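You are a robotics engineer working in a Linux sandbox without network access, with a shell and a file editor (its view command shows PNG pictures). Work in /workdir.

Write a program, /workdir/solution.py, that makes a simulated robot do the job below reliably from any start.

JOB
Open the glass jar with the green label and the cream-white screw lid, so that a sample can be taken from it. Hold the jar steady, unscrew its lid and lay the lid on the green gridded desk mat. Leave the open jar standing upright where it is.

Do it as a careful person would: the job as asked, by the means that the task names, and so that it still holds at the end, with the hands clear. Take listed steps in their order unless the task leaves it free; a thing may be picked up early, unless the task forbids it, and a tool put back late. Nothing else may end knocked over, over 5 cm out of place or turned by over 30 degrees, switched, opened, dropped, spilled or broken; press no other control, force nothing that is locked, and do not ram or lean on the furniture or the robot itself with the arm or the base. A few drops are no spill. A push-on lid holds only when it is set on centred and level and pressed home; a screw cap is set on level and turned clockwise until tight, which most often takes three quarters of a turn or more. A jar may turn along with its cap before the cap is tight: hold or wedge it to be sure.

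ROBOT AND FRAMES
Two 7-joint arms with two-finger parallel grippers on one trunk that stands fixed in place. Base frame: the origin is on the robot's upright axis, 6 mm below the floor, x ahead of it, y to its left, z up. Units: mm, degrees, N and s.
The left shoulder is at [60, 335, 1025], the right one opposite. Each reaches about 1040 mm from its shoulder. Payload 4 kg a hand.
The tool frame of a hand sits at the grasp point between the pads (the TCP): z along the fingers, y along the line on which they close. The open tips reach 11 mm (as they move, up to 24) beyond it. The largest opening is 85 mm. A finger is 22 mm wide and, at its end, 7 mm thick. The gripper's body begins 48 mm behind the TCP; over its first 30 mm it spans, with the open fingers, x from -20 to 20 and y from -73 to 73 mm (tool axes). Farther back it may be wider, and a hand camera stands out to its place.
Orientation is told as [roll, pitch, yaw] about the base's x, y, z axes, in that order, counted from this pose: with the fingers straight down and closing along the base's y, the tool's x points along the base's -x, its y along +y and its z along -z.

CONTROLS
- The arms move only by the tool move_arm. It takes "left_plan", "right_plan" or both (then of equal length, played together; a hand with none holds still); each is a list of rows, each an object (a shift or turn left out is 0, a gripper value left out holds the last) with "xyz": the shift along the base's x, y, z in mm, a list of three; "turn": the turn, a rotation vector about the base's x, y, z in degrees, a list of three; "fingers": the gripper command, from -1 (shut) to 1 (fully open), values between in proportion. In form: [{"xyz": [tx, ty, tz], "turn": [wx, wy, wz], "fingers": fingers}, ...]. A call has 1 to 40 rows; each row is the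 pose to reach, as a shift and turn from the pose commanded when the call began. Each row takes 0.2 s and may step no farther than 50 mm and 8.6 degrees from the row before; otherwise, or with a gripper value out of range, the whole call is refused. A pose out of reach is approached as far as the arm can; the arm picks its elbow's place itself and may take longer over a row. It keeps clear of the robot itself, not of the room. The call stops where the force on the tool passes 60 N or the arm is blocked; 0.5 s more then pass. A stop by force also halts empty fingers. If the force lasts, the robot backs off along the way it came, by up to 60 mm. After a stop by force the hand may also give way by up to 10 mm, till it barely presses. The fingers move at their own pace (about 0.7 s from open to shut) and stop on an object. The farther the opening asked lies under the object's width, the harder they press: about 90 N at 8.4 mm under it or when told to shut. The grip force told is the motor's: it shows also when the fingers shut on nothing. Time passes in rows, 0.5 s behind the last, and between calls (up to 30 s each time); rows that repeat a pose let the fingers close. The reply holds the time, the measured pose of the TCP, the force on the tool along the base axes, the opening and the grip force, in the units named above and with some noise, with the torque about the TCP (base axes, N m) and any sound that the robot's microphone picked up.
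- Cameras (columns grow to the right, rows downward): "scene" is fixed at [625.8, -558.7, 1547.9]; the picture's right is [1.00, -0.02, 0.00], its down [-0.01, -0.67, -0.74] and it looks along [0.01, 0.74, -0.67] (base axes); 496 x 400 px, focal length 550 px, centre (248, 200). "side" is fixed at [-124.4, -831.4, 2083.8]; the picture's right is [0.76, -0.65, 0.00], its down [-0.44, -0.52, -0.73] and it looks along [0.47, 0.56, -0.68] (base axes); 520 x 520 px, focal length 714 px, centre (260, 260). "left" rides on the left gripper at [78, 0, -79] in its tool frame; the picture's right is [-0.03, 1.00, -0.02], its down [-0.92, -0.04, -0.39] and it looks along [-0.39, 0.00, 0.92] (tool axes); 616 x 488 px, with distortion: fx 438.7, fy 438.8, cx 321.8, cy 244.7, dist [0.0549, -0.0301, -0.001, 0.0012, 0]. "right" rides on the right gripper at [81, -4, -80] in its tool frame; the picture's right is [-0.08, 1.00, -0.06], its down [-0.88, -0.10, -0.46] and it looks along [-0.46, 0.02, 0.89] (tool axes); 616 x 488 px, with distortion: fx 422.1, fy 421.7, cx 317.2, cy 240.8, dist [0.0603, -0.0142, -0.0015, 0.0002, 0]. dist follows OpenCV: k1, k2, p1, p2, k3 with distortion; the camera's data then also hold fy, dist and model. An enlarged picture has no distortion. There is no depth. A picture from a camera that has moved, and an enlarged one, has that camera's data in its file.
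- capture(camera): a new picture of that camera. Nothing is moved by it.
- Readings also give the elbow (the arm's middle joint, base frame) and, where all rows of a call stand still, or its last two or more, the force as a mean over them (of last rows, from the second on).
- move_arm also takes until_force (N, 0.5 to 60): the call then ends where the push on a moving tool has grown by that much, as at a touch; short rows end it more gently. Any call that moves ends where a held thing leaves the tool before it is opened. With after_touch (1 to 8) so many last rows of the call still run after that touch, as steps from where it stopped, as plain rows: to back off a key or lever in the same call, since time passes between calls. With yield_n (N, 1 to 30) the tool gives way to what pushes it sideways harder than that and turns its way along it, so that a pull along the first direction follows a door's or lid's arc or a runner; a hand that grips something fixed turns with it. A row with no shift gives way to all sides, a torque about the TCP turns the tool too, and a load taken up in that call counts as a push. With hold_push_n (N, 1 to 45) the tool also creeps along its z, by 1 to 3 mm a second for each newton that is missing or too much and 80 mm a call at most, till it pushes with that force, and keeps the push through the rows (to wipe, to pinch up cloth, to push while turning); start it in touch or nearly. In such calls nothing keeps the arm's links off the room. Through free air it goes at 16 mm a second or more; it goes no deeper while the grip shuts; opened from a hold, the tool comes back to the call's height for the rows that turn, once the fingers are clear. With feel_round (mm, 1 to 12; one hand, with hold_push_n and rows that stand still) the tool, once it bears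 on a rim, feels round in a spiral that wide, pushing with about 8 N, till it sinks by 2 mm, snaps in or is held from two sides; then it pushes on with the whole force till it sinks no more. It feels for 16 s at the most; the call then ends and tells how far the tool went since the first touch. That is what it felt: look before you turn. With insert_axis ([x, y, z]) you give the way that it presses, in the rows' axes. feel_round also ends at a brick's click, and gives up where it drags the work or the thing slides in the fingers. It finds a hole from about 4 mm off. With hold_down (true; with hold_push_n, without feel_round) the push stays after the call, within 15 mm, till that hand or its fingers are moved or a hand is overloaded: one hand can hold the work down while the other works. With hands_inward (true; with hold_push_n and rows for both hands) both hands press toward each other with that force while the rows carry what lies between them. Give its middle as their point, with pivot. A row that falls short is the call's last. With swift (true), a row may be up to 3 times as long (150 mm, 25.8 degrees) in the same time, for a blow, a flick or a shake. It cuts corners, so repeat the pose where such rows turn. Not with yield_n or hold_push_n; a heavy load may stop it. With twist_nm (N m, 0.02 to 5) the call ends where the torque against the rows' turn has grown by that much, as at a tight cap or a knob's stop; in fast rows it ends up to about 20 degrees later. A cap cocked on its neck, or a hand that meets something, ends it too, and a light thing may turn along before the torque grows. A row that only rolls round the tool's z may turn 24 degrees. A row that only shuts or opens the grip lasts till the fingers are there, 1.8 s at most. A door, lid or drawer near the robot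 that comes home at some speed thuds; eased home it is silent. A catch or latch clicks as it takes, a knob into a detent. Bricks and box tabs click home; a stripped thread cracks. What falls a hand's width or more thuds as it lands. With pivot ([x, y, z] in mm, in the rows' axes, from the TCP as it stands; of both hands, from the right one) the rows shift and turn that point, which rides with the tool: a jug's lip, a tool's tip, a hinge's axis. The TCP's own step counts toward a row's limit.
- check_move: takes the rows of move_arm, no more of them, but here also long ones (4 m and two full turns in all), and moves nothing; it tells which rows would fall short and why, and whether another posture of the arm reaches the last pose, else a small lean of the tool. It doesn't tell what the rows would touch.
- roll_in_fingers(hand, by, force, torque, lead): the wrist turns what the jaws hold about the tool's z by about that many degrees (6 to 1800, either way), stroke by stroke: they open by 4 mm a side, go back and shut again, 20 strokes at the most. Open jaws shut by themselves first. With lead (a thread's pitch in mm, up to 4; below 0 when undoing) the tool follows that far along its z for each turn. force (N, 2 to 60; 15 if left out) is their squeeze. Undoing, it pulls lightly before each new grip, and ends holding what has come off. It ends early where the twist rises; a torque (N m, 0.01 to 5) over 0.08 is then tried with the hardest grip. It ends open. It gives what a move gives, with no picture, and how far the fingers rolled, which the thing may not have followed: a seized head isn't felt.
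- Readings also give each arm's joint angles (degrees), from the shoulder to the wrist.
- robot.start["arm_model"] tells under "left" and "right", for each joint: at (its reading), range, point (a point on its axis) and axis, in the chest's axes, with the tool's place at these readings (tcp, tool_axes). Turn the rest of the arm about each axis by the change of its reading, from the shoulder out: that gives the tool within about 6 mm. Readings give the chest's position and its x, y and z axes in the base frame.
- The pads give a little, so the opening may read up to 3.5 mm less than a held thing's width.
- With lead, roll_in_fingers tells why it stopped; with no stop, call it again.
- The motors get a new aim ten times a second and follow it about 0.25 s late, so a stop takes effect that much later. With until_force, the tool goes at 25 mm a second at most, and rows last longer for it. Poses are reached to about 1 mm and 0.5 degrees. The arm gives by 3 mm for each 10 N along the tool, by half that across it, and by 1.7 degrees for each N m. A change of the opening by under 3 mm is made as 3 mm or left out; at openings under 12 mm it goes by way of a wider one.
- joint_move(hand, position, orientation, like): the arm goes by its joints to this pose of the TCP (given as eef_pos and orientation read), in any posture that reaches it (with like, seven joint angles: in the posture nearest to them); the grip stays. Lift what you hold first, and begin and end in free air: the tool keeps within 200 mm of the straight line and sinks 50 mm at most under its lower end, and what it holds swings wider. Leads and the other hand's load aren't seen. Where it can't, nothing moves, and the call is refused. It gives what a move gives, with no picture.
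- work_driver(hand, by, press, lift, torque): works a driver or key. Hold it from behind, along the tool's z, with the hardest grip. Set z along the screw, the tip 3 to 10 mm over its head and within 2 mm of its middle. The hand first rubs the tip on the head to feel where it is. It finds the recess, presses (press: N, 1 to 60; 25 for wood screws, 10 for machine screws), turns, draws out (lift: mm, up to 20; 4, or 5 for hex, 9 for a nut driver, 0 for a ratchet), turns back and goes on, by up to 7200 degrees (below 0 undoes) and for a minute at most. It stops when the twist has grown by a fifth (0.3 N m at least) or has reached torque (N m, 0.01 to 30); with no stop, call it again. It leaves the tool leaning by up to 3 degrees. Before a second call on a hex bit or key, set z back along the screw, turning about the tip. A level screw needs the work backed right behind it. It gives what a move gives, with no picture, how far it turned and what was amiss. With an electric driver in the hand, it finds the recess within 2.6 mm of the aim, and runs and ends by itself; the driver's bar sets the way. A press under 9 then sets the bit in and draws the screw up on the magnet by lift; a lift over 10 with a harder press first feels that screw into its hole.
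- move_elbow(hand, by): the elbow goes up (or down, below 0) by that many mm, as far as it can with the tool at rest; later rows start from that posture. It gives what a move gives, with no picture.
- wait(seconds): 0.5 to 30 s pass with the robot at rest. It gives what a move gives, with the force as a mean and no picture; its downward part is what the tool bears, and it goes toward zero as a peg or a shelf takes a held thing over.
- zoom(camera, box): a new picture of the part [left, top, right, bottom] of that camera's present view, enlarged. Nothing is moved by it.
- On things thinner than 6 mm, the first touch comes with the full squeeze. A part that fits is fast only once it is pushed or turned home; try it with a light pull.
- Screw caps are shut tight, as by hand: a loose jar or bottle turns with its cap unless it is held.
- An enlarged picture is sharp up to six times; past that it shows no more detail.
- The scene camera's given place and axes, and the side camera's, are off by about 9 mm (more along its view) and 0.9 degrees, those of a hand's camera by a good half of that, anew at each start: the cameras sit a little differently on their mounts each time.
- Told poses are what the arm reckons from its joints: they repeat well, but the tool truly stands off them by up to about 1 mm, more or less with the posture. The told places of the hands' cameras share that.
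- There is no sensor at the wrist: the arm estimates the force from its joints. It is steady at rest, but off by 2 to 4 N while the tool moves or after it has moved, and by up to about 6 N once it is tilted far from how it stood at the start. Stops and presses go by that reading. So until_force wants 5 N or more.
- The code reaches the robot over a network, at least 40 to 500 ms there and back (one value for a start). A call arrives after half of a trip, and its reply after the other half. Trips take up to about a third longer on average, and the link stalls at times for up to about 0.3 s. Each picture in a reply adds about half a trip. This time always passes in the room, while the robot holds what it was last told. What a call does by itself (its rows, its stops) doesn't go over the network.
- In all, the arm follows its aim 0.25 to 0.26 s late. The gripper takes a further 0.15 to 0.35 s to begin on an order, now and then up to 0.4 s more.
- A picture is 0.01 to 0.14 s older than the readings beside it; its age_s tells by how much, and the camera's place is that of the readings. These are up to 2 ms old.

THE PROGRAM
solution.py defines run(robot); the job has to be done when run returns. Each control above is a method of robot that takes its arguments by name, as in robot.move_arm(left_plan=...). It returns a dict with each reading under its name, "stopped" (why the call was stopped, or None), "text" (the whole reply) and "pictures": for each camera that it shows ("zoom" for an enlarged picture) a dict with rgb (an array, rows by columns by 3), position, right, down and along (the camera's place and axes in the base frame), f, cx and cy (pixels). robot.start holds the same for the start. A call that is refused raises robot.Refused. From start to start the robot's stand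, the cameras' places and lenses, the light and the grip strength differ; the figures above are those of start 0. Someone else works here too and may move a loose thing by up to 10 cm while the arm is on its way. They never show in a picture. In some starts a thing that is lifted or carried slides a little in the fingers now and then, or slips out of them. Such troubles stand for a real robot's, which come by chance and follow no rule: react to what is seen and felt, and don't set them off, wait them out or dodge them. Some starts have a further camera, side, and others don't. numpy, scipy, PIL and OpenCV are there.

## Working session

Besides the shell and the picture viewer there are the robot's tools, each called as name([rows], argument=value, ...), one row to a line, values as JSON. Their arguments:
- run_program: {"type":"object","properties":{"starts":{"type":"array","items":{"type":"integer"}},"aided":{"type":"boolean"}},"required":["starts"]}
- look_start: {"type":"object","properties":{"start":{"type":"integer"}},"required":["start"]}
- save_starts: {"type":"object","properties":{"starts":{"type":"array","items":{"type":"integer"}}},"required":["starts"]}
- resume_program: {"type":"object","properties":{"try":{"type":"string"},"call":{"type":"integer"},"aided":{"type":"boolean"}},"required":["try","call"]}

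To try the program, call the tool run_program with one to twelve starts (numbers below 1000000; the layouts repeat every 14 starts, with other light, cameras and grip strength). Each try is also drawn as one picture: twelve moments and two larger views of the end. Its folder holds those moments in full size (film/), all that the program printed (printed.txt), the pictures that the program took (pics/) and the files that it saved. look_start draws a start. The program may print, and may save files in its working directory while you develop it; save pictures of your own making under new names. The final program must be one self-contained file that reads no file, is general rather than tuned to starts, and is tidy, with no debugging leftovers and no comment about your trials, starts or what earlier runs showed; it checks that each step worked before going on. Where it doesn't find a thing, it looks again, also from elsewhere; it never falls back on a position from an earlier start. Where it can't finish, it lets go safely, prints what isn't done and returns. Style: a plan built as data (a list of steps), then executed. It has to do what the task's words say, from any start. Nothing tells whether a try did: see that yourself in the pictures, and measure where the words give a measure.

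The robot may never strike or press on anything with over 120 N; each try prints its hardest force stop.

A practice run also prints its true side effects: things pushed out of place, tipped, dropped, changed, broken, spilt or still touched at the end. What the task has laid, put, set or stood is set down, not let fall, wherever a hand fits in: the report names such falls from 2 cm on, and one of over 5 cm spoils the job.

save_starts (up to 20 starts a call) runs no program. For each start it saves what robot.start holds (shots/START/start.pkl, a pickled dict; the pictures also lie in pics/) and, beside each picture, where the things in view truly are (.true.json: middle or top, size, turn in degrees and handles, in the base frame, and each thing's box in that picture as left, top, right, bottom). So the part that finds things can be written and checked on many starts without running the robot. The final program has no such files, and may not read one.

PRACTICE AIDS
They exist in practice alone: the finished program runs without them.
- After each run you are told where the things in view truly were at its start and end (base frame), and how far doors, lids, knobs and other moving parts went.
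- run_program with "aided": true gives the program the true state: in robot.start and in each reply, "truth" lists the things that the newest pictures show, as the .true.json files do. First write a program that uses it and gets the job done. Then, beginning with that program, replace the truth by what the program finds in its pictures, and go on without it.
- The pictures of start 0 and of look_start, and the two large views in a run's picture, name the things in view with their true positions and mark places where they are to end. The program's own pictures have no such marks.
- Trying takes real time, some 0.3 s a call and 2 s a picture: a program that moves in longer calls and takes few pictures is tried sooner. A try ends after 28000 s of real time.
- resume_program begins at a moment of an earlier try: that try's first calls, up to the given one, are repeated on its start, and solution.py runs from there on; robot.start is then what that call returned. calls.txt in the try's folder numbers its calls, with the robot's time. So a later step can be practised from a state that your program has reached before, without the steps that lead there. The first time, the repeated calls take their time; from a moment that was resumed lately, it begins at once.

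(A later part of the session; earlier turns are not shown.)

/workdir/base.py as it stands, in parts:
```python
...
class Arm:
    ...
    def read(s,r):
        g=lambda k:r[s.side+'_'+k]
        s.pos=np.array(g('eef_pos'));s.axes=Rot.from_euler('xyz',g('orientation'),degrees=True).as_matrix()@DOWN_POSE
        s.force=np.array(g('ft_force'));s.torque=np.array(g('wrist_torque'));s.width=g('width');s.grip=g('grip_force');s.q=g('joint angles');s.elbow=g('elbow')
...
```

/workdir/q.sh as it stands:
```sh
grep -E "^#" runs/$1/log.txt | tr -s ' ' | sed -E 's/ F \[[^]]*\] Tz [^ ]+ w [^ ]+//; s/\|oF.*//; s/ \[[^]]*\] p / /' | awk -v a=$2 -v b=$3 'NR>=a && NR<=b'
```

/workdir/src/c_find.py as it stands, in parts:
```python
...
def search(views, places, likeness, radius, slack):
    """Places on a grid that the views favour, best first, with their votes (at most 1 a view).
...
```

run_program(starts=[43,45,48,50,51,52,53,54,55], aided=true)

```text
start 43: the program ran to its end; ended at 262 s after 159 calls; force stops 0; side effects: none; picture: runs/010_start43/film.png
truly, at the start (base frame, mm): mayonnaise jar middle [767.0, -4.0, 792.0], turned -52.0 degrees; key case middle [591.0, 381.0, 1138.0], turned -52.0 degrees; pocket notebook middle [509.0, 277.0, 745.0], turned -44.0 degrees; pocket notebook middle [507.0, 280.0, 737.0], turned -52.0 degrees; pocket notebook middle [505.0, 282.0, 729.0], turned -60.0 degrees; desk thermometer middle [592.0, 122.0, 746.0], turned -52.0 degrees; folded glasses middle [623.0, 164.0, 745.0], turned -47.0 degrees; crumpled tissue middle [593.0, 310.0, 748.0], its own corners [[568.0, 357.0, 734.0], [613.0, 343.0, 728.0], [566.0, 253.0, 759.0], [547.0, 300.0, 746.0]], 33% lying open; coiled headphone lead middle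 [675.0, 447.0, 1092.0], turned -52.0 degrees; pin box lid middle [718.0, 221.0, 786.0], turned -52.0 degrees; felt pen middle [669.0, 405.0, 826.0], turned -50.0 degrees; coiled phone lead middle [642.0, 273.0, 735.0], turned -52.0 degrees; felt pen middle [687.0, 387.0, 815.0], turned -49.0 degrees; felt pen middle [694.0, 396.0, 818.0], turned -41.0 degrees; felt pen middle [654.0, 426.0, 808.0], turned -50.0 degrees; keyboard w key middle [803.0, 209.0, 853.0], slid to -0.0 (shut 0.0, open 2.0)
truly, at the end (base frame, mm): mayonnaise jar middle [767.0, -4.0, 792.0], turned -51.0 degrees; keyboard space key middle [833.0, 136.0, 853.0], slid to -0.0 (shut 0.0, open 2.0); desk thermometer middle [592.0, 122.0, 746.0], turned -52.0 degrees; lid middle [698.0, 82.0, 735.0], turned -99.0 degrees; folded glasses middle [623.0, 164.0, 745.0], turned -47.0 degrees; keyboard x key middle [814.0, 195.0, 853.0], slid to -0.0 (shut 0.0, open 2.0); keyboard c key middle [825.0, 181.0, 853.0], slid to -0.0 (shut 0.0, open 2.0); keyboard w key middle [803.0, 209.0, 853.0], slid to -0.0 (shut 0.0, open 2.0); keyboard v key middle [836.0, 168.0, 853.0], slid to -0.0 (shut 0.0, open 2.0); keyboard b key middle [847.0, 154.0, 853.0], slid to -0.0 (shut 0.0, open 2.0); pin box lid middle [718.0, 221.0, 786.0], turned -52.0 degrees; keyboard n key middle [858.0, 140.0, 853.0], slid to -0.0 (shut 0.0, open 2.0); keyboard s key middle [824.0, 210.0, 853.0], slid to -0.0 (shut 0.0, open 2.0); keyboard d key middle [835.0, 197.0, 853.0], slid to -0.0 (shut 0.0, open 2.0); keyboard q key middle [814.0, 224.0, 853.0], slid to -0.0 (shut 0.0, open 2.0); keyboard f key middle [846.0, 183.0, 853.0], slid to -0.0 (shut 0.0, open 2.0)
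truly, parts that move: keyboard w key slides from 0 (shut) to 2 (open) mm: -0 at the start, -0 to -0 on the way, -0 at the end; keyboard x key slides from 0 (shut) to 2 (open) mm: -0 at the start, -0 to -0 on the way, -0 at the end; keyboard q key slides from 0 (shut) to 2 (open) mm: -0 at the start, -0 to -0 on the way, -0 at the end; keyboard c key slides from 0 (shut) to 2 (open) mm: -0 at the start, -0 to -0 on the way, -0 at the end; keyboard s key slides from 0 (shut) to 2 (open) mm: -0 at the start, -0 to -0 on the way, -0 at the end; keyboard space key slides from 0 (shut) to 2 (open) mm: -0 at the start, -0 to -0 on the way, -0 at the end; keyboard v key slides from 0 (shut) to 2 (open) mm: -0 at the start, -0 to -0 on the way, -0 at the end; keyboard a key slides from 0 (shut) to 2 (open) mm: -0 at the start, -0 to -0 on the way, -0 at the end
Done: the jar stands open and its lid lies on the mat.

start 45: the program ran to its end; ended at 255 s after 163 calls; force stops 0; side effects: none; picture: runs/010_start45/film.png
truly, at the start (base frame, mm): mayonnaise jar middle [903.0, -14.0, 819.0], turned -49.0 degrees; key case middle [700.0, 375.0, 1176.0], turned -49.0 degrees; pocket notebook middle [623.0, 272.0, 771.0], turned -36.0 degrees; pocket notebook middle [620.0, 275.0, 762.0], turned -44.0 degrees; pocket notebook middle [618.0, 278.0, 753.0], turned -52.0 degrees; coiled headphone lead middle [783.0, 447.0, 1129.0], turned -49.0 degrees; desk thermometer middle [699.0, 118.0, 770.0], turned -36.0 degrees; crumpled tissue middle [754.0, 309.0, 776.0], its own corners [[685.0, 338.0, 786.0], [705.0, 341.0, 754.0], [818.0, 277.0, 765.0], [792.0, 251.0, 792.0]], 30% lying open; folded glasses middle [744.0, 151.0, 768.0], turned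 -44.0 degrees; felt pen middle [778.0, 418.0, 853.0], turned -63.0 degrees; coiled phone lead middle [758.0, 266.0, 760.0], turned -49.0 degrees; felt pen middle [793.0, 393.0, 840.0], turned -62.0 degrees; felt pen middle [770.0, 439.0, 832.0], turned -63.0 degrees; felt pen middle [802.0, 400.0, 844.0], turned -54.0 degrees; pin box lid middle [840.0, 216.0, 814.0], turned -49.0 degrees; felt pen middle [793.0, 452.0, 836.0], turned -62.0 degrees
truly, at the end (base frame, mm): mayonnaise jar middle [903.0, -14.0, 819.0], turned -48.0 degrees; keyboard space key middle [963.0, 134.0, 881.0], slid to -0.0 (shut 0.0, open 2.0); lid middle [844.0, 73.0, 760.0], turned -86.0 degrees; desk thermometer middle [699.0, 118.0, 770.0], turned -36.0 degrees; keyboard x key middle [941.0, 195.0, 881.0], slid to -0.0 (shut 0.0, open 2.0); keyboard c key middle [953.0, 181.0, 881.0], slid to -0.0 (shut 0.0, open 2.0); keyboard w key middle [929.0, 208.0, 881.0], slid to -0.0 (shut 0.0, open 2.0); folded glasses middle [744.0, 151.0, 768.0], turned -44.0 degrees; keyboard v key middle [965.0, 167.0, 881.0], slid to -0.0 (shut 0.0, open 2.0); keyboard b key middle [977.0, 154.0, 881.0], slid to -0.0 (shut 0.0, open 2.0); pin box lid middle [840.0, 216.0, 814.0], turned -49.0 degrees; keyboard n key middle [989.0, 140.0, 881.0], slid to -0.0 (shut 0.0, open 2.0); keyboard d key middle [962.0, 197.0, 881.0], slid to -0.0 (shut 0.0, open 2.0); keyboard s key middle [950.0, 211.0, 881.0], slid to -0.0 (shut 0.0, open 2.0); keyboard f key middle [974.0, 184.0, 881.0], slid to -0.0 (shut 0.0, open 2.0); keyboard q key middle [938.0, 224.0, 881.0], slid to -0.0 (shut 0.0, open 2.0)
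truly, parts that move: keyboard w key slides from 0 (shut) to 2 (open) mm: -0 at the start, -0 to -0 on the way, -0 at the end; keyboard space key slides from 0 (shut) to 2 (open) mm: -0 at the start, -0 to -0 on the way, -0 at the end; keyboard c key slides from 0 (shut) to 2 (open) mm: -0 at the start, -0 to -0 on the way, -0 at the end; keyboard x key slides from 0 (shut) to 2 (open) mm: -0 at the start, -0 to -0 on the way, -0 at the end; keyboard v key slides from 0 (shut) to 2 (open) mm: -0 at the start, -0 to -0 on the way, -0 at the end; keyboard b key slides from 0 (shut) to 2 (open) mm: -0 at the start, -0 to -0 on the way, -0 at the end; keyboard n key slides from 0 (shut) to 2 (open) mm: -0 at the start, -0 to -0 on the way, -0 at the end; keyboard d key slides from 0 (shut) to 2 (open) mm: -0 at the start, -0 to -0 on the way, -0 at the end
Done: the jar stands open and its lid lies on the mat.

start 48: the program ran to its end; ended at 222 s after 163 calls; force stops 0; side effects: none; picture: runs/010_start48/film.png
truly, at the start (base frame, mm): mayonnaise jar middle [896.0, 12.0, 799.0], turned -48.0 degrees; key case middle [696.0, 388.0, 1143.0], turned -48.0 degrees; pocket notebook middle [620.0, 278.0, 751.0], turned -40.0 degrees; pocket notebook middle [618.0, 281.0, 742.0], turned -48.0 degrees; pocket notebook middle [615.0, 283.0, 733.0], turned -56.0 degrees; desk thermometer middle [713.0, 128.0, 748.0], turned -48.0 degrees; folded glasses middle [740.0, 172.0, 749.0], turned -43.0 degrees; crumpled tissue middle [742.0, 311.0, 752.0], its own corners [[688.0, 357.0, 762.0], [713.0, 339.0, 730.0], [778.0, 257.0, 749.0], [774.0, 260.0, 779.0]], 27% lying open; coiled headphone lead middle [775.0, 459.0, 1098.0], turned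 -48.0 degrees; coiled phone lead middle [753.0, 283.0, 739.0], turned -48.0 degrees; pin box lid middle [847.0, 249.0, 787.0], turned -49.0 degrees; felt pen middle [820.0, 429.0, 820.0], turned -75.0 degrees; felt pen middle [811.0, 454.0, 832.0], turned -75.0 degrees; pin box middle [847.0, 249.0, 760.0], turned -49.0 degrees; felt pen middle [830.0, 434.0, 824.0], turned -66.0 degrees
truly, at the end (base frame, mm): mayonnaise jar middle [896.0, 12.0, 799.0], turned -48.0 degrees; keyboard space key middle [953.0, 157.0, 857.0], slid to -0.0 (shut 0.0, open 2.0); desk thermometer middle [713.0, 128.0, 748.0], turned -48.0 degrees; lid middle [841.0, 93.0, 739.0], turned -112.0 degrees; keyboard x key middle [931.0, 215.0, 857.0], slid to -0.0 (shut 0.0, open 2.0); folded glasses middle [740.0, 172.0, 749.0], turned -43.0 degrees; keyboard c key middle [942.0, 202.0, 857.0], slid to -0.0 (shut 0.0, open 2.0); keyboard w key middle [919.0, 228.0, 857.0], slid to -0.0 (shut 0.0, open 2.0); keyboard v key middle [954.0, 189.0, 857.0], slid to -0.0 (shut 0.0, open 2.0); keyboard b key middle [966.0, 176.0, 857.0], slid to -0.0 (shut 0.0, open 2.0); keyboard n key middle [978.0, 163.0, 857.0], slid to -0.0 (shut 0.0, open 2.0); keyboard s key middle [940.0, 231.0, 857.0], slid to -0.0 (shut 0.0, open 2.0); keyboard d key middle [952.0, 218.0, 857.0], slid to -0.0 (shut 0.0, open 2.0); keyboard q key middle [928.0, 244.0, 857.0], slid to -0.0 (shut 0.0, open 2.0); keyboard f key middle [963.0, 205.0, 857.0], slid to -0.0 (shut 0.0, open 2.0); keyboard g key middle [975.0, 192.0, 857.0], slid to -0.0 (shut 0.0, open 2.0)
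truly, parts that move: keyboard space key slides from 0 (shut) to 2 (open) mm: -0 at the start, -0 to -0 on the way, -0 at the end; keyboard c key slides from 0 (shut) to 2 (open) mm: -0 at the start, -0 to -0 on the way, -0 at the end; keyboard x key slides from 0 (shut) to 2 (open) mm: -0 at the start, -0 to -0 on the way, -0 at the end; keyboard v key slides from 0 (shut) to 2 (open) mm: -0 at the start, -0 to -0 on the way, -0 at the end; keyboard w key slides from 0 (shut) to 2 (open) mm: -0 at the start, -0 to -0 on the way, -0 at the end; keyboard b key slides from 0 (shut) to 2 (open) mm: -0 at the start, -0 to -0 on the way, -0 at the end; keyboard n key slides from 0 (shut) to 2 (open) mm: -0 at the start, -0 to -0 on the way, -0 at the end; keyboard d key slides from 0 (shut) to 2 (open) mm: -0 at the start, -0 to -0 on the way, -0 at the end
Done: the jar stands open and its lid lies on the mat.

start 50: the program ran to its end; ended at 232 s after 138 calls; force stops 0; side effects: none; picture: runs/010_start50/film.png
truly, at the start (base frame, mm): mayonnaise jar middle [881.0, 26.0, 822.0], turned -45.0 degrees; key case middle [655.0, 405.0, 1182.0], turned -45.0 degrees; pocket notebook middle [583.0, 288.0, 774.0], turned -37.0 degrees; pocket notebook middle [580.0, 291.0, 766.0], turned -45.0 degrees; pocket notebook middle [577.0, 293.0, 757.0], turned -53.0 degrees; coiled headphone lead middle [734.0, 482.0, 1135.0], turned -45.0 degrees; desk thermometer middle [677.0, 137.0, 772.0], turned -52.0 degrees
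truly, at the end (base frame, mm): mayonnaise jar middle [881.0, 26.0, 822.0], turned -45.0 degrees; keyboard space key middle [933.0, 179.0, 886.0], slid to -0.0 (shut 0.0, open 2.0); lid middle [818.0, 106.0, 764.0], turned -140.0 degrees; desk thermometer middle [677.0, 137.0, 772.0], turned -52.0 degrees; keyboard x key middle [907.0, 238.0, 886.0], slid to -0.0 (shut 0.0, open 2.0); keyboard c key middle [919.0, 225.0, 886.0], slid to -0.0 (shut 0.0, open 2.0); keyboard w key middle [894.0, 251.0, 886.0], slid to -0.0 (shut 0.0, open 2.0); keyboard v key middle [932.0, 212.0, 886.0], slid to -0.0 (shut 0.0, open 2.0); folded glasses middle [712.0, 184.0, 771.0], turned -40.0 degrees; keyboard b key middle [945.0, 199.0, 886.0], slid to -0.0 (shut 0.0, open 2.0); pin box lid middle [804.0, 254.0, 815.0], turned -45.0 degrees; keyboard n key middle [958.0, 186.0, 886.0], slid to -0.0 (shut 0.0, open 2.0); keyboard d key middle [928.0, 242.0, 886.0], slid to -0.0 (shut 0.0, open 2.0); keyboard s key middle [915.0, 255.0, 886.0], slid to -0.0 (shut 0.0, open 2.0); keyboard f key middle [941.0, 229.0, 886.0], slid to -0.0 (shut 0.0, open 2.0); keyboard q key middle [903.0, 268.0, 886.0], slid to -0.0 (shut 0.0, open 2.0)
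truly, parts that move: keyboard w key slides from 0 (shut) to 2 (open) mm: -0 at the start, -0 to -0 on the way, -0 at the end; keyboard space key slides from 0 (shut) to 2 (open) mm: -0 at the start, -0 to -0 on the way, -0 at the end; keyboard c key slides from 0 (shut) to 2 (open) mm: -0 at the start, -0 to -0 on the way, -0 at the end; keyboard x key slides from 0 (shut) to 2 (open) mm: -0 at the start, -0 to -0 on the way, -0 at the end; keyboard v key slides from 0 (shut) to 2 (open) mm: -0 at the start, -0 to -0 on the way, -0 at the end; keyboard b key slides from 0 (shut) to 2 (open) mm: -0 at the start, -0 to -0 on the way, -0 at the end; keyboard n key slides from 0 (shut) to 2 (open) mm: -0 at the start, -0 to -0 on the way, -0 at the end; keyboard d key slides from 0 (shut) to 2 (open) mm: -0 at the start, -0 to -0 on the way, -0 at the end
Done: the jar stands open and its lid lies on the mat.

start 51: the program ran to its end; ended at 212 s after 147 calls; force stops 0; side effects: none; picture: runs/010_start51/film.png
truly, at the start (base frame, mm): mayonnaise jar middle [808.0, 19.0, 836.0], turned -84.0 degrees; lid middle [808.0, 19.0, 891.0], turned -84.0 degrees
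truly, at the end (base frame, mm): mayonnaise jar middle [807.0, 19.0, 836.0], turned -84.0 degrees; computer mouse middle [841.0, -115.0, 794.0], turned -14.0 degrees; drawing tablet middle [841.0, -70.0, 772.0], turned -83.0 degrees; gridded desk mat middle [840.0, -124.0, 766.0], turned -84.0 degrees; lid middle [793.0, 128.0, 775.0], turned -175.0 degrees; desk thermometer middle [722.0, 230.0, 783.0], turned -84.0 degrees; keyboard space key middle [945.0, 108.0, 900.0], slid to -0.0 (shut 0.0, open 2.0); folded glasses middle [772.0, 251.0, 786.0], turned -79.0 degrees; keyboard n key middle [970.0, 98.0, 900.0], slid to -0.0 (shut 0.0, open 2.0); keyboard b key middle [968.0, 116.0, 900.0], slid to -0.0 (shut 0.0, open 2.0); keyboard v key middle [965.0, 135.0, 900.0], slid to -0.0 (shut 0.0, open 2.0); keyboard c key middle [963.0, 153.0, 900.0], slid to -0.0 (shut 0.0, open 2.0); keyboard scan key middle [1018.0, -80.0, 900.0], slid to -0.0 (shut 0.0, open 2.0); keyboard x key middle [961.0, 171.0, 900.0], slid to -0.0 (shut 0.0, open 2.0); keyboard middle [991.0, 25.0, 891.0], turned -84.0 degrees; keyboard m key middle [995.0, 32.0, 900.0], slid to -0.0 (shut 0.0, open 2.0)
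truly, parts that move: keyboard space key slides from 0 (shut) to 2 (open) mm: -0 at the start, -0 to -0 on the way, -0 at the end; keyboard n key slides from 0 (shut) to 2 (open) mm: -0 at the start, -0 to -0 on the way, -0 at the end; keyboard b key slides from 0 (shut) to 2 (open) mm: -0 at the start, -0 to -0 on the way, -0 at the end; keyboard v key slides from 0 (shut) to 2 (open) mm: -0 at the start, -0 to -0 on the way, -0 at the end; keyboard c key slides from 0 (shut) to 2 (open) mm: -0 at the start, -0 to -0 on the way, -0 at the end; keyboard x key slides from 0 (shut) to 2 (open) mm: -0 at the start, -0 to -0 on the way, -0 at the end; keyboard k key slides from 0 (shut) to 2 (open) mm: -0 at the start, -0 to -0 on the way, -0 at the end; keyboard j key slides from 0 (shut) to 2 (open) mm: -0 at the start, -0 to -0 on the way, -0 at the end
Done: the jar stands open and its lid lies on the mat.

start 52: the program ran to its end; ended at 296 s after 208 calls; force stops 0; side effects: none; picture: runs/010_start52/film.png
truly, at the start (base frame, mm): mayonnaise jar middle [894.0, 46.0, 839.0], turned -41.0 degrees; key case middle [636.0, 409.0, 1202.0], turned -41.0 degrees; pocket notebook middle [570.0, 270.0, 789.0], turned -20.0 degrees; pocket notebook middle [567.0, 272.0, 781.0], turned -28.0 degrees; pocket notebook middle [563.0, 274.0, 773.0], turned -36.0 degrees; desk thermometer middle [688.0, 141.0, 789.0], turned -41.0 degrees; folded glasses middle [720.0, 205.0, 789.0], turned -23.0 degrees; crumpled tissue middle [696.0, 337.0, 794.0], its own corners [[625.0, 360.0, 801.0], [646.0, 373.0, 774.0], [757.0, 301.0, 786.0], [738.0, 283.0, 813.0]], 29% lying open; coiled phone lead middle [709.0, 307.0, 780.0], turned -41.0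 degrees; coiled headphone lead middle [709.0, 493.0, 1155.0], turned -41.0 degrees; pin box lid middle [798.0, 269.0, 830.0], turned -41.0 degrees; felt pen middle [725.0, 459.0, 874.0], turned -41.0 degrees; felt pen middle [747.0, 444.0, 860.0], turned -40.0 degrees; felt pen middle [708.0, 478.0, 853.0], turned -41.0 degrees; felt pen middle [752.0, 454.0, 864.0], turned -32.0 degrees; pin box middle [798.0, 269.0, 802.0], turned -41.0 degrees
truly, at the end (base frame, mm): mayonnaise jar middle [893.0, 48.0, 839.0], turned -40.0 degrees; keyboard space key middle [933.0, 204.0, 904.0], slid to -0.0 (shut 0.0, open 2.0); lid middle [799.0, 121.0, 780.0], turned -113.0 degrees; keyboard x key middle [902.0, 261.0, 904.0], slid to -0.0 (shut 0.0, open 2.0); desk thermometer middle [688.0, 141.0, 789.0], turned -41.0 degrees; keyboard c key middle [916.0, 249.0, 904.0], slid to -0.0 (shut 0.0, open 2.0); keyboard w key middle [888.0, 273.0, 904.0], slid to -0.0 (shut 0.0, open 2.0); keyboard v key middle [930.0, 237.0, 904.0], slid to -0.0 (shut 0.0, open 2.0); keyboard b key middle [944.0, 225.0, 904.0], slid to -0.0 (shut 0.0, open 2.0); keyboard n key middle [958.0, 213.0, 904.0], slid to -0.0 (shut 0.0, open 2.0); folded glasses middle [720.0, 205.0, 789.0], turned -23.0 degrees; pin box lid middle [798.0, 269.0, 830.0], turned -41.0 degrees; keyboard s key middle [910.0, 279.0, 904.0], slid to -0.0 (shut 0.0, open 2.0); keyboard d key middle [924.0, 267.0, 904.0], slid to -0.0 (shut 0.0, open 2.0); keyboard q key middle [896.0, 291.0, 904.0], slid to -0.0 (shut 0.0, open 2.0); keyboard f key middle [938.0, 255.0, 904.0], slid to -0.0 (shut 0.0, open 2.0)
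truly, parts that move: keyboard w key slides from 0 (shut) to 2 (open) mm: -0 at the start, -0 to -0 on the way, -0 at the end; keyboard x key slides from 0 (shut) to 2 (open) mm: -0 at the start, -0 to -0 on the way, -0 at the end; keyboard space key slides from 0 (shut) to 2 (open) mm: -0 at the start, -0 to -0 on the way, -0 at the end; keyboard c key slides from 0 (shut) to 2 (open) mm: -0 at the start, -0 to -0 on the way, -0 at the end; keyboard v key slides from 0 (shut) to 2 (open) mm: -0 at the start, -0 to -0 on the way, -0 at the end; keyboard b key slides from 0 (shut) to 2 (open) mm: -0 at the start, -0 to -0 on the way, -0 at the end; keyboard n key slides from 0 (shut) to 2 (open) mm: -0 at the start, -0 to -0 on the way, -0 at the end; keyboard s key slides from 0 (shut) to 2 (open) mm: -0 at the start, -0 to -0 on the way, -0 at the end
Could not unscrew the lid: the left hand could not get to its place.
Done: the jar stands open and its lid lies on the mat.

start 53: the program ran to its end; ended at 230 s after 158 calls; force stops 0; side effects: none; picture: runs/010_start53/film.png
truly, at the start (base frame, mm): mayonnaise jar middle [874.0, 38.0, 816.0], turned -44.0 degrees; key case middle [645.0, 402.0, 1164.0], turned -44.0 degrees; coiled headphone lead middle [720.0, 479.0, 1118.0], turned -44.0 degrees; pocket notebook middle [587.0, 289.0, 766.0], turned -48.0 degrees; pocket notebook middle [585.0, 292.0, 758.0], turned -56.0 degrees; pocket notebook middle [583.0, 295.0, 750.0], turned -64.0 degrees; crumpled tissue middle [706.0, 329.0, 767.0], its own corners [[641.0, 359.0, 781.0], [659.0, 361.0, 750.0], [754.0, 285.0, 757.0], [756.0, 286.0, 787.0]], 28% lying open; cord sample ring middle [541.0, 428.0, 1469.0], turned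 -44.0 degrees; coiled phone lead middle [710.0, 300.0, 756.0], turned -44.0 degrees; folded glasses middle [706.0, 187.0, 764.0], turned -39.0 degrees; felt pen middle [744.0, 477.0, 847.0], turned -51.0 degrees; desk thermometer middle [690.0, 130.0, 765.0], turned -53.0 degrees; felt pen middle [762.0, 459.0, 833.0], turned -50.0 degrees; pin box lid middle [794.0, 258.0, 805.0], turned -44.0 degrees; felt pen middle [731.0, 498.0, 826.0], turned -51.0 degrees; felt pen middle [769.0, 467.0, 836.0], turned -42.0 degrees
truly, at the end (base frame, mm): mayonnaise jar middle [875.0, 38.0, 816.0], turned -44.0 degrees; keyboard space key middle [921.0, 188.0, 875.0], slid to -0.0 (shut 0.0, open 2.0); desk thermometer middle [690.0, 130.0, 765.0], turned -53.0 degrees; lid middle [808.0, 109.0, 756.0], turned -100.0 degrees; keyboard x key middle [894.0, 245.0, 875.0], slid to -0.0 (shut 0.0, open 2.0); keyboard c key middle [907.0, 233.0, 875.0], slid to -0.0 (shut 0.0, open 2.0); keyboard w key middle [881.0, 257.0, 875.0], slid to -0.0 (shut 0.0, open 2.0); keyboard v key middle [920.0, 220.0, 875.0], slid to -0.0 (shut 0.0, open 2.0); folded glasses middle [706.0, 187.0, 764.0], turned -39.0 degrees; keyboard b key middle [933.0, 208.0, 875.0], slid to -0.0 (shut 0.0, open 2.0); pin box lid middle [794.0, 258.0, 805.0], turned -44.0 degrees; keyboard n key middle [945.0, 196.0, 875.0], slid to -0.0 (shut 0.0, open 2.0); keyboard s key middle [902.0, 262.0, 875.0], slid to -0.0 (shut 0.0, open 2.0); keyboard d key middle [915.0, 249.0, 875.0], slid to -0.0 (shut 0.0, open 2.0); keyboard q key middle [890.0, 274.0, 875.0], slid to -0.0 (shut 0.0, open 2.0); keyboard f key middle [928.0, 237.0, 875.0], slid to -0.0 (shut 0.0, open 2.0)
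truly, parts that move: keyboard w key slides from 0 (shut) to 2 (open) mm: -0 at the start, -0 to -0 on the way, -0 at the end; keyboard x key slides from 0 (shut) to 2 (open) mm: -0 at the start, -0 to -0 on the way, -0 at the end; keyboard q key slides from 0 (shut) to 2 (open) mm: -0 at the start, -0 to -0 on the way, -0 at the end; keyboard space key slides from 0 (shut) to 2 (open) mm: -0 at the start, -0 to -0 on the way, -0 at the end; keyboard c key slides from 0 (shut) to 2 (open) mm: -0 at the start, -0 to -0 on the way, -0 at the end; keyboard v key slides from 0 (shut) to 2 (open) mm: -0 at the start, -0 to -0 on the way, -0 at the end; keyboard b key slides from 0 (shut) to 2 (open) mm: -0 at the start, -0 to -0 on the way, -0 at the end; keyboard n key slides from 0 (shut) to 2 (open) mm: -0 at the start, -0 to -0 on the way, -0 at the end
Done: the jar stands open and its lid lies on the mat.

start 54: the program ran to its end; ended at 191 s after 138 calls; force stops 0; side effects: none; picture: runs/010_start54/film.png
truly, at the start (base frame, mm): mayonnaise jar middle [794.0, 10.0, 905.0], turned -85.0 degrees
truly, at the end (base frame, mm): mayonnaise jar middle [794.0, 10.0, 905.0], turned -85.0 degrees; computer mouse middle [827.0, -133.0, 858.0], turned -15.0 degrees; drawing tablet middle [828.0, -83.0, 833.0], turned -84.0 degrees; gridded desk mat middle [825.0, -144.0, 827.0], turned -85.0 degrees; lid middle [778.0, 137.0, 837.0], turned 167.0 degrees; desk thermometer middle [707.0, 237.0, 847.0], turned -85.0 degrees; keyboard space key middle [942.0, 101.0, 970.0], slid to -0.0 (shut 0.0, open 3.0); keyboard n key middle [969.0, 90.0, 970.0], slid to -0.0 (shut 0.0, open 3.0); folded glasses middle [769.0, 261.0, 845.0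], turned -80.0 degrees; keyboard b key middle [967.0, 110.0, 970.0], slid to -0.0 (shut 0.0, open 3.0); keyboard v key middle [965.0, 130.0, 970.0], slid to -0.0 (shut 0.0, open 3.0); keyboard c key middle [963.0, 149.0, 970.0], slid to -0.0 (shut 0.0, open 3.0); keyboard middle [990.0, 12.0, 961.0], turned -85.0 degrees; keyboard scan key middle [1016.0, -101.0, 970.0], slid to -0.0 (shut 0.0, open 3.0); keyboard x key middle [961.0, 169.0, 970.0], slid to -0.0 (shut 0.0, open 3.0); keyboard m key middle [995.0, 19.0, 970.0], slid to -0.0 (shut 0.0, open 3.0)
truly, parts that move: desk lamp head turns from -70 (shut) to 15 (open) degrees: -0 at the start, -0 to -0 on the way, -0 at the end; keyboard space key slides from 0 (shut) to 3 (open) mm: -0 at the start, -0 to -0 on the way, -0 at the end; keyboard n key slides from 0 (shut) to 3 (open) mm: -0 at the start, -0 to -0 on the way, -0 at the end; keyboard b key slides from 0 (shut) to 3 (open) mm: -0 at the start, -0 to -0 on the way, -0 at the end; keyboard v key slides from 0 (shut) to 3 (open) mm: -0 at the start, -0 to -0 on the way, -0 at the end; keyboard c key slides from 0 (shut) to 3 (open) mm: -0 at the start, -0 to -0 on the way, -0 at the end; keyboard x key slides from 0 (shut) to 3 (open) mm: -0 at the start, -0 to -0 on the way, -0 at the end; keyboard k key slides from 0 (shut) to 3 (open) mm: -0 at the start, -0 to -0 on the way, -0 at the end
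Done: the jar stands open and its lid lies on the mat.

start 55: the program ran to its end; ended at 300 s after 213 calls; force stops 0; side effects: mayonnaise jar was moved or tipped; picture: runs/010_start55/film.png
truly, at the start (base frame, mm): mayonnaise jar middle [871.0, 43.0, 843.0], turned -42.0 degrees; key case middle [621.0, 411.0, 1203.0], turned -42.0 degrees; pocket notebook middle [555.0, 288.0, 790.0], turned -34.0 degrees; pocket notebook middle [552.0, 291.0, 782.0], turned -42.0 degrees; pocket notebook middle [549.0, 294.0, 774.0], turned -50.0 degrees; desk thermometer middle [649.0, 153.0, 791.0], turned -47.0 degrees; folded glasses middle [691.0, 191.0, 789.0], turned -37.0 degrees; crumpled tissue middle [683.0, 341.0, 795.0], its own corners [[618.0, 372.0, 810.0], [634.0, 374.0, 774.0], [738.0, 296.0, 791.0], [730.0, 295.0, 822.0]], 28% lying open; coiled headphone lead middle [696.0, 494.0, 1155.0], turned -42.0 degrees; coiled phone lead middle [692.0, 308.0, 782.0], turned -42.0 degrees; pin box lid middle [780.0, 268.0, 830.0], turned -42.0 degrees; pin box middle [780.0, 268.0, 803.0], turned -42.0 degrees; felt pen middle [722.0, 478.0, 855.0], turned -5.0 degrees; felt pen middle [746.0, 473.0, 876.0], turned -5.0 degrees; felt pen middle [724.0, 504.0, 861.0], turned -4.0 degrees; keyboard w key middle [870.0, 270.0, 904.0], slid to -0.0 (shut 0.0, open 2.0)
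truly, at the end (base frame, mm): mayonnaise jar middle [894.0, 87.0, 843.0], turned -29.0 degrees; keyboard space key middle [914.0, 200.0, 904.0], slid to -0.0 (shut 0.0, open 2.0); keyboard x key middle [884.0, 258.0, 904.0], slid to -0.0 (shut 0.0, open 2.0); keyboard w key middle [870.0, 270.0, 904.0], slid to -0.0 (shut 0.0, open 2.0); keyboard c key middle [898.0, 245.0, 904.0], slid to -0.0 (shut 0.0, open 2.0); keyboard v key middle [911.0, 233.0, 904.0], slid to -0.0 (shut 0.0, open 2.0); keyboard b key middle [925.0, 221.0, 904.0], slid to -0.0 (shut 0.0, open 2.0); keyboard n key middle [939.0, 208.0, 904.0], slid to -0.0 (shut 0.0, open 2.0); keyboard s key middle [892.0, 275.0, 904.0], slid to -0.0 (shut 0.0, open 2.0); keyboard d key middle [906.0, 263.0, 904.0], slid to -0.0 (shut 0.0, open 2.0); keyboard q key middle [878.0, 288.0, 904.0], slid to -0.0 (shut 0.0, open 2.0); keyboard f key middle [919.0, 251.0, 904.0], slid to -0.0 (shut 0.0, open 2.0); keyboard g key middle [933.0, 238.0, 904.0], slid to -0.0 (shut 0.0, open 2.0); pin box lid middle [780.0, 268.0, 830.0], turned -42.0 degrees; keyboard h key middle [947.0, 226.0, 904.0], slid to -0.0 (shut 0.0, open 2.0); lid middle [799.0, 125.0, 781.0], turned -90.0 degrees
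truly, parts that move: keyboard w key slides from 0 (shut) to 2 (open) mm: -0 at the start, -0 to -0 on the way, -0 at the end; keyboard x key slides from 0 (shut) to 2 (open) mm: -0 at the start, -0 to -0 on the way, -0 at the end; keyboard q key slides from 0 (shut) to 2 (open) mm: -0 at the start, -0 to -0 on the way, -0 at the end; keyboard space key slides from 0 (shut) to 2 (open) mm: -0 at the start, -0 to -0 on the way, -0 at the end; keyboard c key slides from 0 (shut) to 2 (open) mm: -0 at the start, -0 to -0 on the way, -0 at the end; keyboard v key slides from 0 (shut) to 2 (open) mm: -0 at the start, -0 to -0 on the way, -0 at the end; keyboard b key slides from 0 (shut) to 2 (open) mm: -0 at the start, -0 to -0 on the way, -0 at the end; keyboard n key slides from 0 (shut) to 2 (open) mm: -0 at the start, -0 to -0 on the way, -0 at the end
Could not hold the jar steady: the hand did not close on the jar.
Could not unscrew the lid: the left hand could not get to its place.
Done: the jar stands open and its lid lies on the mat.
```

```bash
cd /workdir; f(){ tr -s ' ' | sed -E "s/_outline \[[^]]*\]//; s/ q \[[^]]*\] e \[[^]]*\]//" | cut -c1-250; }; grep -B9 FAILURE runs/010_start55/log.txt | f; grep -m1 body runs/010_start55/log.txt | f;  grep "r n1 grip 0" runs/010_start55/log.txt | f; echo; grep -B7 FAILURE runs/010_start52/log.txt | f; ls runs/010_start55/pics/*.png | sed 's#.*/##' | tr '\n' ' '
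```

```text
#42 49.9 r n2 [ 15.7 -6.3 -22.9] p [802.7 -96.4 957.1] F [ 0.7 -1.7 0.9] Tz 0.08 w 85.3 |oF [ 0.5 0.4 -0.6] ow 85.3 
 FIT#44 lid [870.2 42.3 907.2] [74.6 16.6] moved [-0.2 -0.2 0. ] q 0.93 err [ 0.2 -0.7 -0.8] [75.0, 74.0, 17.0] -29.0 0
#45 51.0 r n1 [-0.2 -0.2 0. ] p [802.6 -96. 957. ] F [-0.5 -1.7 0.8] Tz -0.07 w 85.3 |oF [ 0.6 0.3 -0.7] ow 85.3 
#46 52.4 r n4 [ 30.7 62.9 -65. ] p [832.9 -33. 891.9] F [ 0.1 -1.1 0.6] Tz 0.22 w 85.3 |oF [ 0.4 0.4 -0.5] ow 85.3 
 FIT#48 lid [870. 42.3 907.2] [74.6 16.6] moved [-0.2 0. 0. ] q 0.95 err [ 0. -0.7 -0.8] [75.0, 74.0, 17.0] -29.0 0
#49 55.2 r n2 [ 13. 27. -35.] p [845.6 -5.7 856.5] F [ 0.2 -0.9 2.1] Tz 0.22 w 85.3 |oF [ 0.5 0.4 -0.6] ow 85.3 
#50 56.0 r n1 [ 0.5 -0.9 -0. ] p [847.1 -6.9 856.8] F [ 1.2 -2.2 1.7] Tz 0.4 w 85.3 |oF [ 0.6 0.3 -0.6] ow 85.3 
#51 58.1 r n8 [13.2 27. 0. ] p [859.9 20. 856.4] F [-1.4 -2. 0.6] Tz -0.06 w 85.3 |oF [ 0.5 0.3 -0.5] ow 85.3 
#52 59.9 r n1 grip 0 p [859.4 20.5 855.8] F [ 0. -0.9 0.2] Tz 0.04 w 31.9 |oF [ 0.7 0.3 -0.6] ow 85.3 {'stopped': 'stopped in row 1 (right hand): the held thing left the tool; the commanded pose is now the measured one', 'stopped in row 1 (right hand
 FAILURE the hand did not close on the jar
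--
#101 131.2 l n6 [0.7 1.8 0. ] p [890.8 84.8 908.3] F [-0.5 -1. 0.9] Tz 0.1 w 85.3 |oF [ 0.2 -2.1 2.4] ow 80.0 
#102 ELBOW left [890.7, 84.5, 908.7] 
#103 134.0 l n1 grip 0 p [891.5 86.2 909.4] F [1.5 0.4 0.2] Tz 0.09 w 74.8 |oF [ 1.1 -1.7 2.4] ow 79.5 
#104 136.7 l n10 [-0.7 -1.8 0.5] p [890.7 84. 909.6] F [1.5 1.4 0. ] Tz -0.09 w 74.8 |oF [-1.7 -2.8 2.2] ow 79.5 
#105 137.8 l n3 [0. 0. 6.] p [890.3 84.4 909.7] F [ 2.5 1.2 -5.1] Tz -0.09 w 74.8 |oF [-2.7 -2.8 2.5] ow 79.5 
#106 139.0 l n3 [ 0. 0. -6.] p [890.3 84.4 909.6] F [ 0.4 2.3 -0.1] Tz -0.11 w 74.8 |oF [-1.8 -2.4 2.4] ow 79.5 
 lid_gives False
#107 140.9 l n1 grip 85 p [891.4 83.4 909.9] F [-1.2 -0.1 -0.6] Tz -0.19 w 85.3 |oF [ 0.3 -1.3 1.5] ow 79.5 
#108 143.8 l n6 [0.7 1.8 0. ] p [888.6 81.5 907.9] F [2.1 2.4 0.6] Tz 0.53 w 85.3 |oF [-2.5 -5.4 3.5] ow 79.5 {'stopped': 'stopped in row 6 (left hand): the arm was blocked (forearm on something outside); the commanded pose is now the measured one', 
 FAILURE the left hand could not get to its place
 FIT#37 body [870.4 42.5 907.2] [ 88.8 126.7] moved [0. 0. 0.] q 0.99 err [-0.6 -0.5 3.2] [88.0, 88.0, 123.0] -42.0 0
#52 59.9 r n1 grip 0 p [859.4 20.5 855.8] F [ 0. -0.9 0.2] Tz 0.04 w 31.9 |oF [ 0.7 0.3 -0.6] ow 85.3 {'stopped': 'stopped in row 1 (right hand): the held thing left the tool; the commanded pose is now the measured one', 'stopped in row 1 (right hand
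#76 96.4 r n1 grip 0 p [881.2 58.7 858.6] F [-0.1 -1.1 0. ] Tz 0.13 w 81.5 |oF [-1.1 0.3 -0.2] ow 85.3 
#136 182.2 r n1 grip 0 p [884. 65.2 861.4] F [-0.3 -1.1 2.9] Tz -0.08 w 81.5 |oF [ 0. 0.8 -0.3] ow 85.3 

#74 91.7 l n1 grip 0 p [889.7 49.1 903. ] F [-0.2 1.8 3.8] Tz 0.05 w 66.8 |oF [ 1.5 -0.1 5.7] ow 76.8 
#75 93.8 l n7 [-0.7 -1.1 0.3] p [889.1 48.1 903.5] F [ 1.7 -0.7 4.8] Tz 0.1 w 66.8 |oF [ 1.2 -0.3 6.3] ow 76.8 
#76 95.0 l n3 [0. 0. 6.] p [889.2 48.4 903.6] F [-0.5 -0.9 -4.2] Tz 0.14 w 66.8 |oF [0.7 0.5 6.5] ow 76.8 
#77 96.2 l n3 [ 0. 0. -6.] p [889.3 48.1 903.6] F [-2. 0. 3.] Tz 0.19 w 66.8 |oF [1.1 0.4 6.2] ow 76.8 
 lid_gives False
#78 97.5 l n1 grip 79 p [889.5 47.9 903.5] F [-0.7 0.5 2.9] Tz 0.02 w 78.4 |oF [0.2 0.2 6.3] ow 76.8 
#79 99.9 l n4 [0.7 1.1 0. ] p [888.3 45.7 902.6] F [-0.7 2.2 2.1] Tz -0.05 w 78.4 |oF [-0.4 -0.2 4.8] ow 76.8 {'stopped': 'stopped in row 4 (left hand): the arm was blocked (forearm on something outside); the commanded pose is now the measured one', 
 FAILURE the left hand could not get to its place
000_left.png 000_right.png 000_scene.png 000_side.png 001_left.png 002_right.png 003_left.png 004_right.png 007_left.png 008_right.png 009_scene.png 011_left.png 014_left.png 016_left.png 018_right.png 021_right.png 023_right.png 026_left.png 041_left.png 042_right.png 049_left.png 050_right.png 054_left.png 055_right.png 065_left.png 073_left.png 074_right.png 079_left.png 080_right.png 084_left.png 085_right.png 098_left.png 099_right.png 133_left.png 141_left.png 142_right.png 148_left.png 149_right.png 153_left.png 154_right.png 169_left.png 170_right.png 216_left.png 217_right.png 229_left.png 230_right.png 240_left.png 241_right.png 244_left.png 245_right.png 
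```

```bash
cd /workdir; sh q.sh 010_start52 30 70 | grep -vE "grip|l n3 " | head -22; echo; sh q.sh 010_start55 52 78 | grep -vE "grip|l n3 "; for s in 43 45 48 50 51 52 53 54 55; do echo -n "$s: "; python - <<E
import re
L=open('runs/010_start$s/log.txt').read().split('\n')
ey=[int(m.group(1)) for l in L if ' l n' in l for m in [re.search(r' e \[ *-?\d+ +(-?\d+)',l)]]
ow=[l.split('ow ')[1].split()[0] for l in L if 'l n1 grip 0' in l]
b=[re.search(r'\] \[ *([\d.]+) +[\d.]+ *\] moved.*\[([\d.]+),',l).groups() for l in L if 'body' in l][0]
print('max elbow y',max(ey[5:]),'D',b,'w',[re.search(r' w ([\d.]+)',l).group(1) for l in L if 'r n1 grip 0' in l],*ow[:1],*ow[-1:],'fail',sum('FAILURE' in l for l in L),[l.split()[1][:4] for l in L if 'touch_down' in l],[re.search(r'share \[([\d.]+)',l).group(1) for l in L if 'SPOT' in l])
E
done; grep -E "r n1 grip 0" -B4 runs/010_start52/log.txt | tr -s ' ' | sed -E "s/_outline \[[^]]*\]//; s/ q \[[^]]*\] e \[[^]]*\]//; s/\|oF.*//" | head -5;  grep -m1 "'x', 'y', 'z'\]" runs/010_start52/log.txt
```

```text
#50 58.2 r n2 [875.2 10.1 853.7] q [ 4 82 -5 40 -92 54 121] e [ 476 -304 1084] 
#51 59.0 r n1 [875.2 11.1 852.6] q [ 4 82 -5 40 -92 54 121] e [ 476 -304 1083] 
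#52 61.2 r n8 [888.4 38.8 852.1] q [ 7 86 -4 31 -91 53 114] e [ 477 -284 1058] 
#54 65.0 l n2 [ 776.6 80.4 1019.8] q [18 37 -1 76 2 22 -1] e [ 300 256 1362] 
#55 66.0 l n2 [ 811.2 70.4 1006.1] q [19 40 0 81 2 4 -2] e [ 319 246 1346] 
#56 67.1 l n2 [845.2 61. 991.6] q [ 20 46 2 82 1 -13 -3] e [ 346 231 1317] 
#57 68.0 l n2 [860.1 56.3 977.6] q [ 6 51 -17 78 17 -11 -1] e [ 384 302 1292] 
#58 ELBOW left [859.8, 56.2, 977.1] q [ 11 50 -8 78 34 -13 -24] e [ 376. 275. 1297.] 
#59 71.0 l n2 [875.3 51.5 962.8] q [ -5 59 -35 70 59 -5 -24] e [ 417 368 1244] 
#60 ELBOW left [875.3, 51.5, 962.8] q [ 5 55 -12 71 73 -17 -53] e [ 402. 305. 1269.] 
#61 74.0 l n2 [889.6 46.2 947.9] q [ 5 60 -7 61 93 -28 -72] e [ 422 301 1238] 
#66 78.8 l n1 [890.6 49.5 902.6] q [ 4 64 -9 61 88 -28 -63] e [ 437 310 1211] 
#68 82.9 l n7 [889.3 48.1 902.8] q [ 27 59 16 73 18 -18 -30] e [ 386 171 1237] 
#72 88.8 l n4 [890.7 50.1 902.7] q [ -2 66 -22 61 97 -20 -62] e [ 442 347 1201] 
#73 ELBOW left [890.2, 49.1, 902.6] q [ 1 64 -16 62 91 -24 -61] e [ 439. 328. 1207.] 
#75 93.8 l n7 [889.1 48.1 903.5] q [ 26 59 14 73 16 -18 -26] e [ 389 178 1239] 
#79 99.9 l n4 [888.3 45.7 902.6] q [-15 82 -73 61 75 14 0] e [ 459 449 1089] 
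#80 101.5 l n5 [888.3 46.9 950.6] q [-16 78 -75 60 71 18 2] e [ 454 449 1115] 
#82 105.9 r n13 [829.6 -78.4 961.8] q [ -5 65 -7 61 -89 60 124] e [ 438 -368 1206] 
#83 108.5 l n7 [ 743.7 57.8 1034.2] q [ 26 34 -6 80 50 29 -62] e [ 276 232 1373] 
#85 109.8 l n2 [ 752.7 75.9 1027. ] q [ 12 37 -21 74 39 34 -39] e [ 307 283 1362] 
#86 ELBOW left [752.5, 75.6, 1027.2] q [ 17 36 -11 75 29 32 -32] e [ 296. 263. 1366.] 

#79 99.9 l n2 [840.7 81.9 998.5] q [ 49 52 45 81 14 -4 -52] e [ 284 81 1280] 
#80 101.6 l n2 [852.8 81.4 987.6] q [ 38 50 32 82 23 -13 -47] e [ 317 135 1295] 
#81 102.7 l n2 [864.7 82.1 975.4] q [ 26 49 18 80 38 -19 -46] e [ 352 196 1297] 
#82 103.8 l n2 [876.7 82.1 964.9] q [ 13 52 4 75 60 -21 -53] e [ 384 262 1284] 
#83 104.8 l n2 [888.5 82.4 953.5] q [ 9 56 5 66 81 -31 -68] e [ 408 282 1257] 
#88 109.1 l n1 [891.1 84.7 906.9] q [ 8 61 3 67 74 -32 -59] e [ 424 285 1230] 
#90 113.4 l n10 [889.9 83.5 907.4] q [ 43 64 42 72 -1 -7 -41] e [ 342 73 1203] 
#94 120.1 l n6 [890.2 84.9 907.9] q [ 3 61 -7 67 78 -27 -56] e [ 427 314 1229] 
#95 120.8 l n1 [890.1 84.7 908.4] q [ 3 61 -6 67 78 -27 -56] e [ 427 314 1230] 
#97 125.0 l n10 [890.6 83.8 908.8] q [ 43 64 41 72 -6 -7 -35] e [ 342 75 1204] 
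#101 131.2 l n6 [890.8 84.8 908.3] q [ -3 63 -21 66 86 -19 -54] e [ 432 356 1219] 
#102 ELBOW left [890.7, 84.5, 908.7] q [ 0 62 -14 66 82 -22 -55] e [ 430. 335. 1226.] 
#104 136.7 l n10 [890.7 84. 909.6] q [ 42 64 40 72 -9 -7 -31] e [ 344 79 1208] 
43: max elbow y 331 D ('73.7', '74.0') w ['73.1'] 73.1 73.1 fail 0 ['-1.4'] ['80.2']
45: max elbow y 392 D ('86.', '85.0') w ['82.1'] 82.1 82.1 fail 0 ['-1.0'] ['99.7']
48: max elbow y 320 D ('74.1', '74.0') w ['72.0'] 72.0 72.0 fail 0 ['0.19'] ['99.6']
50: max elbow y 313 D ('80.8', '80.0') w ['77.9'] 77.9 77.9 fail 0 ['-0.9'] ['100.']
51: max elbow y 323 D ('79.2', '79.0') w ['78.8'] 78.8 78.8 fail 0 ['-0.1'] ['78.7']
52: max elbow y 449 D ('80.1', '80.0') w ['76.8', '76.8'] 76.8 76.8 fail 1 ['-1.8'] ['79.4']
53: max elbow y 328 D ('84.', '83.0') w ['80.7'] 80.7 80.7 fail 0 ['0.00'] ['99.9']
54: max elbow y 354 D ('83.1', '82.0') w ['82.1'] 82.1 82.1 fail 0 ['1.17'] ['86.4']
55: max elbow y 451 D ('88.8', '88.0') w ['31.9', '81.5', '81.5'] 80.9 81.2 fail 2 ['-1.7'] ['88.6']
 FIT#49 lid [892.3 45. 901.5] [67.5 15.8] moved [-0.3 0.3 0. ] q 0.95 err [-1.7 -1. 0.5] [68.0, 67.0, 16.0] -41.0 0
#50 58.2 r n2 [ 13.1 27.1 -35. ] p [875.2 10.1 853.7] F [3.4 0.1 2.3] Tz 0.17 w 85.2 
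#51 59.0 r n1 [ 0.2 1.1 -0.8] p [875.2 11.1 852.6] F [2.9 0.1 2.3] Tz 0.11 w 85.2 
#52 61.2 r n8 [13.4 26.9 0. ] p [888.4 38.8 852.1] F [ 1.7 -1.1 1.8] Tz 0.02 w 85.2 
#53 63.9 r n1 grip 0 p [888.9 38. 853. ] F [ 1.3 -2.3 3.6] Tz 0.0 w 76.8 
  FIT#63 lid_outline ['x', 'y', 'z'] [892.2  46.4 900.9] [67.5 15.8] moved [-0.1  1.4 -0.6] q 0.96 err [-0.8 -1.6 -0.1] [68.0, 67.0, 16.0] -40.0 0
```

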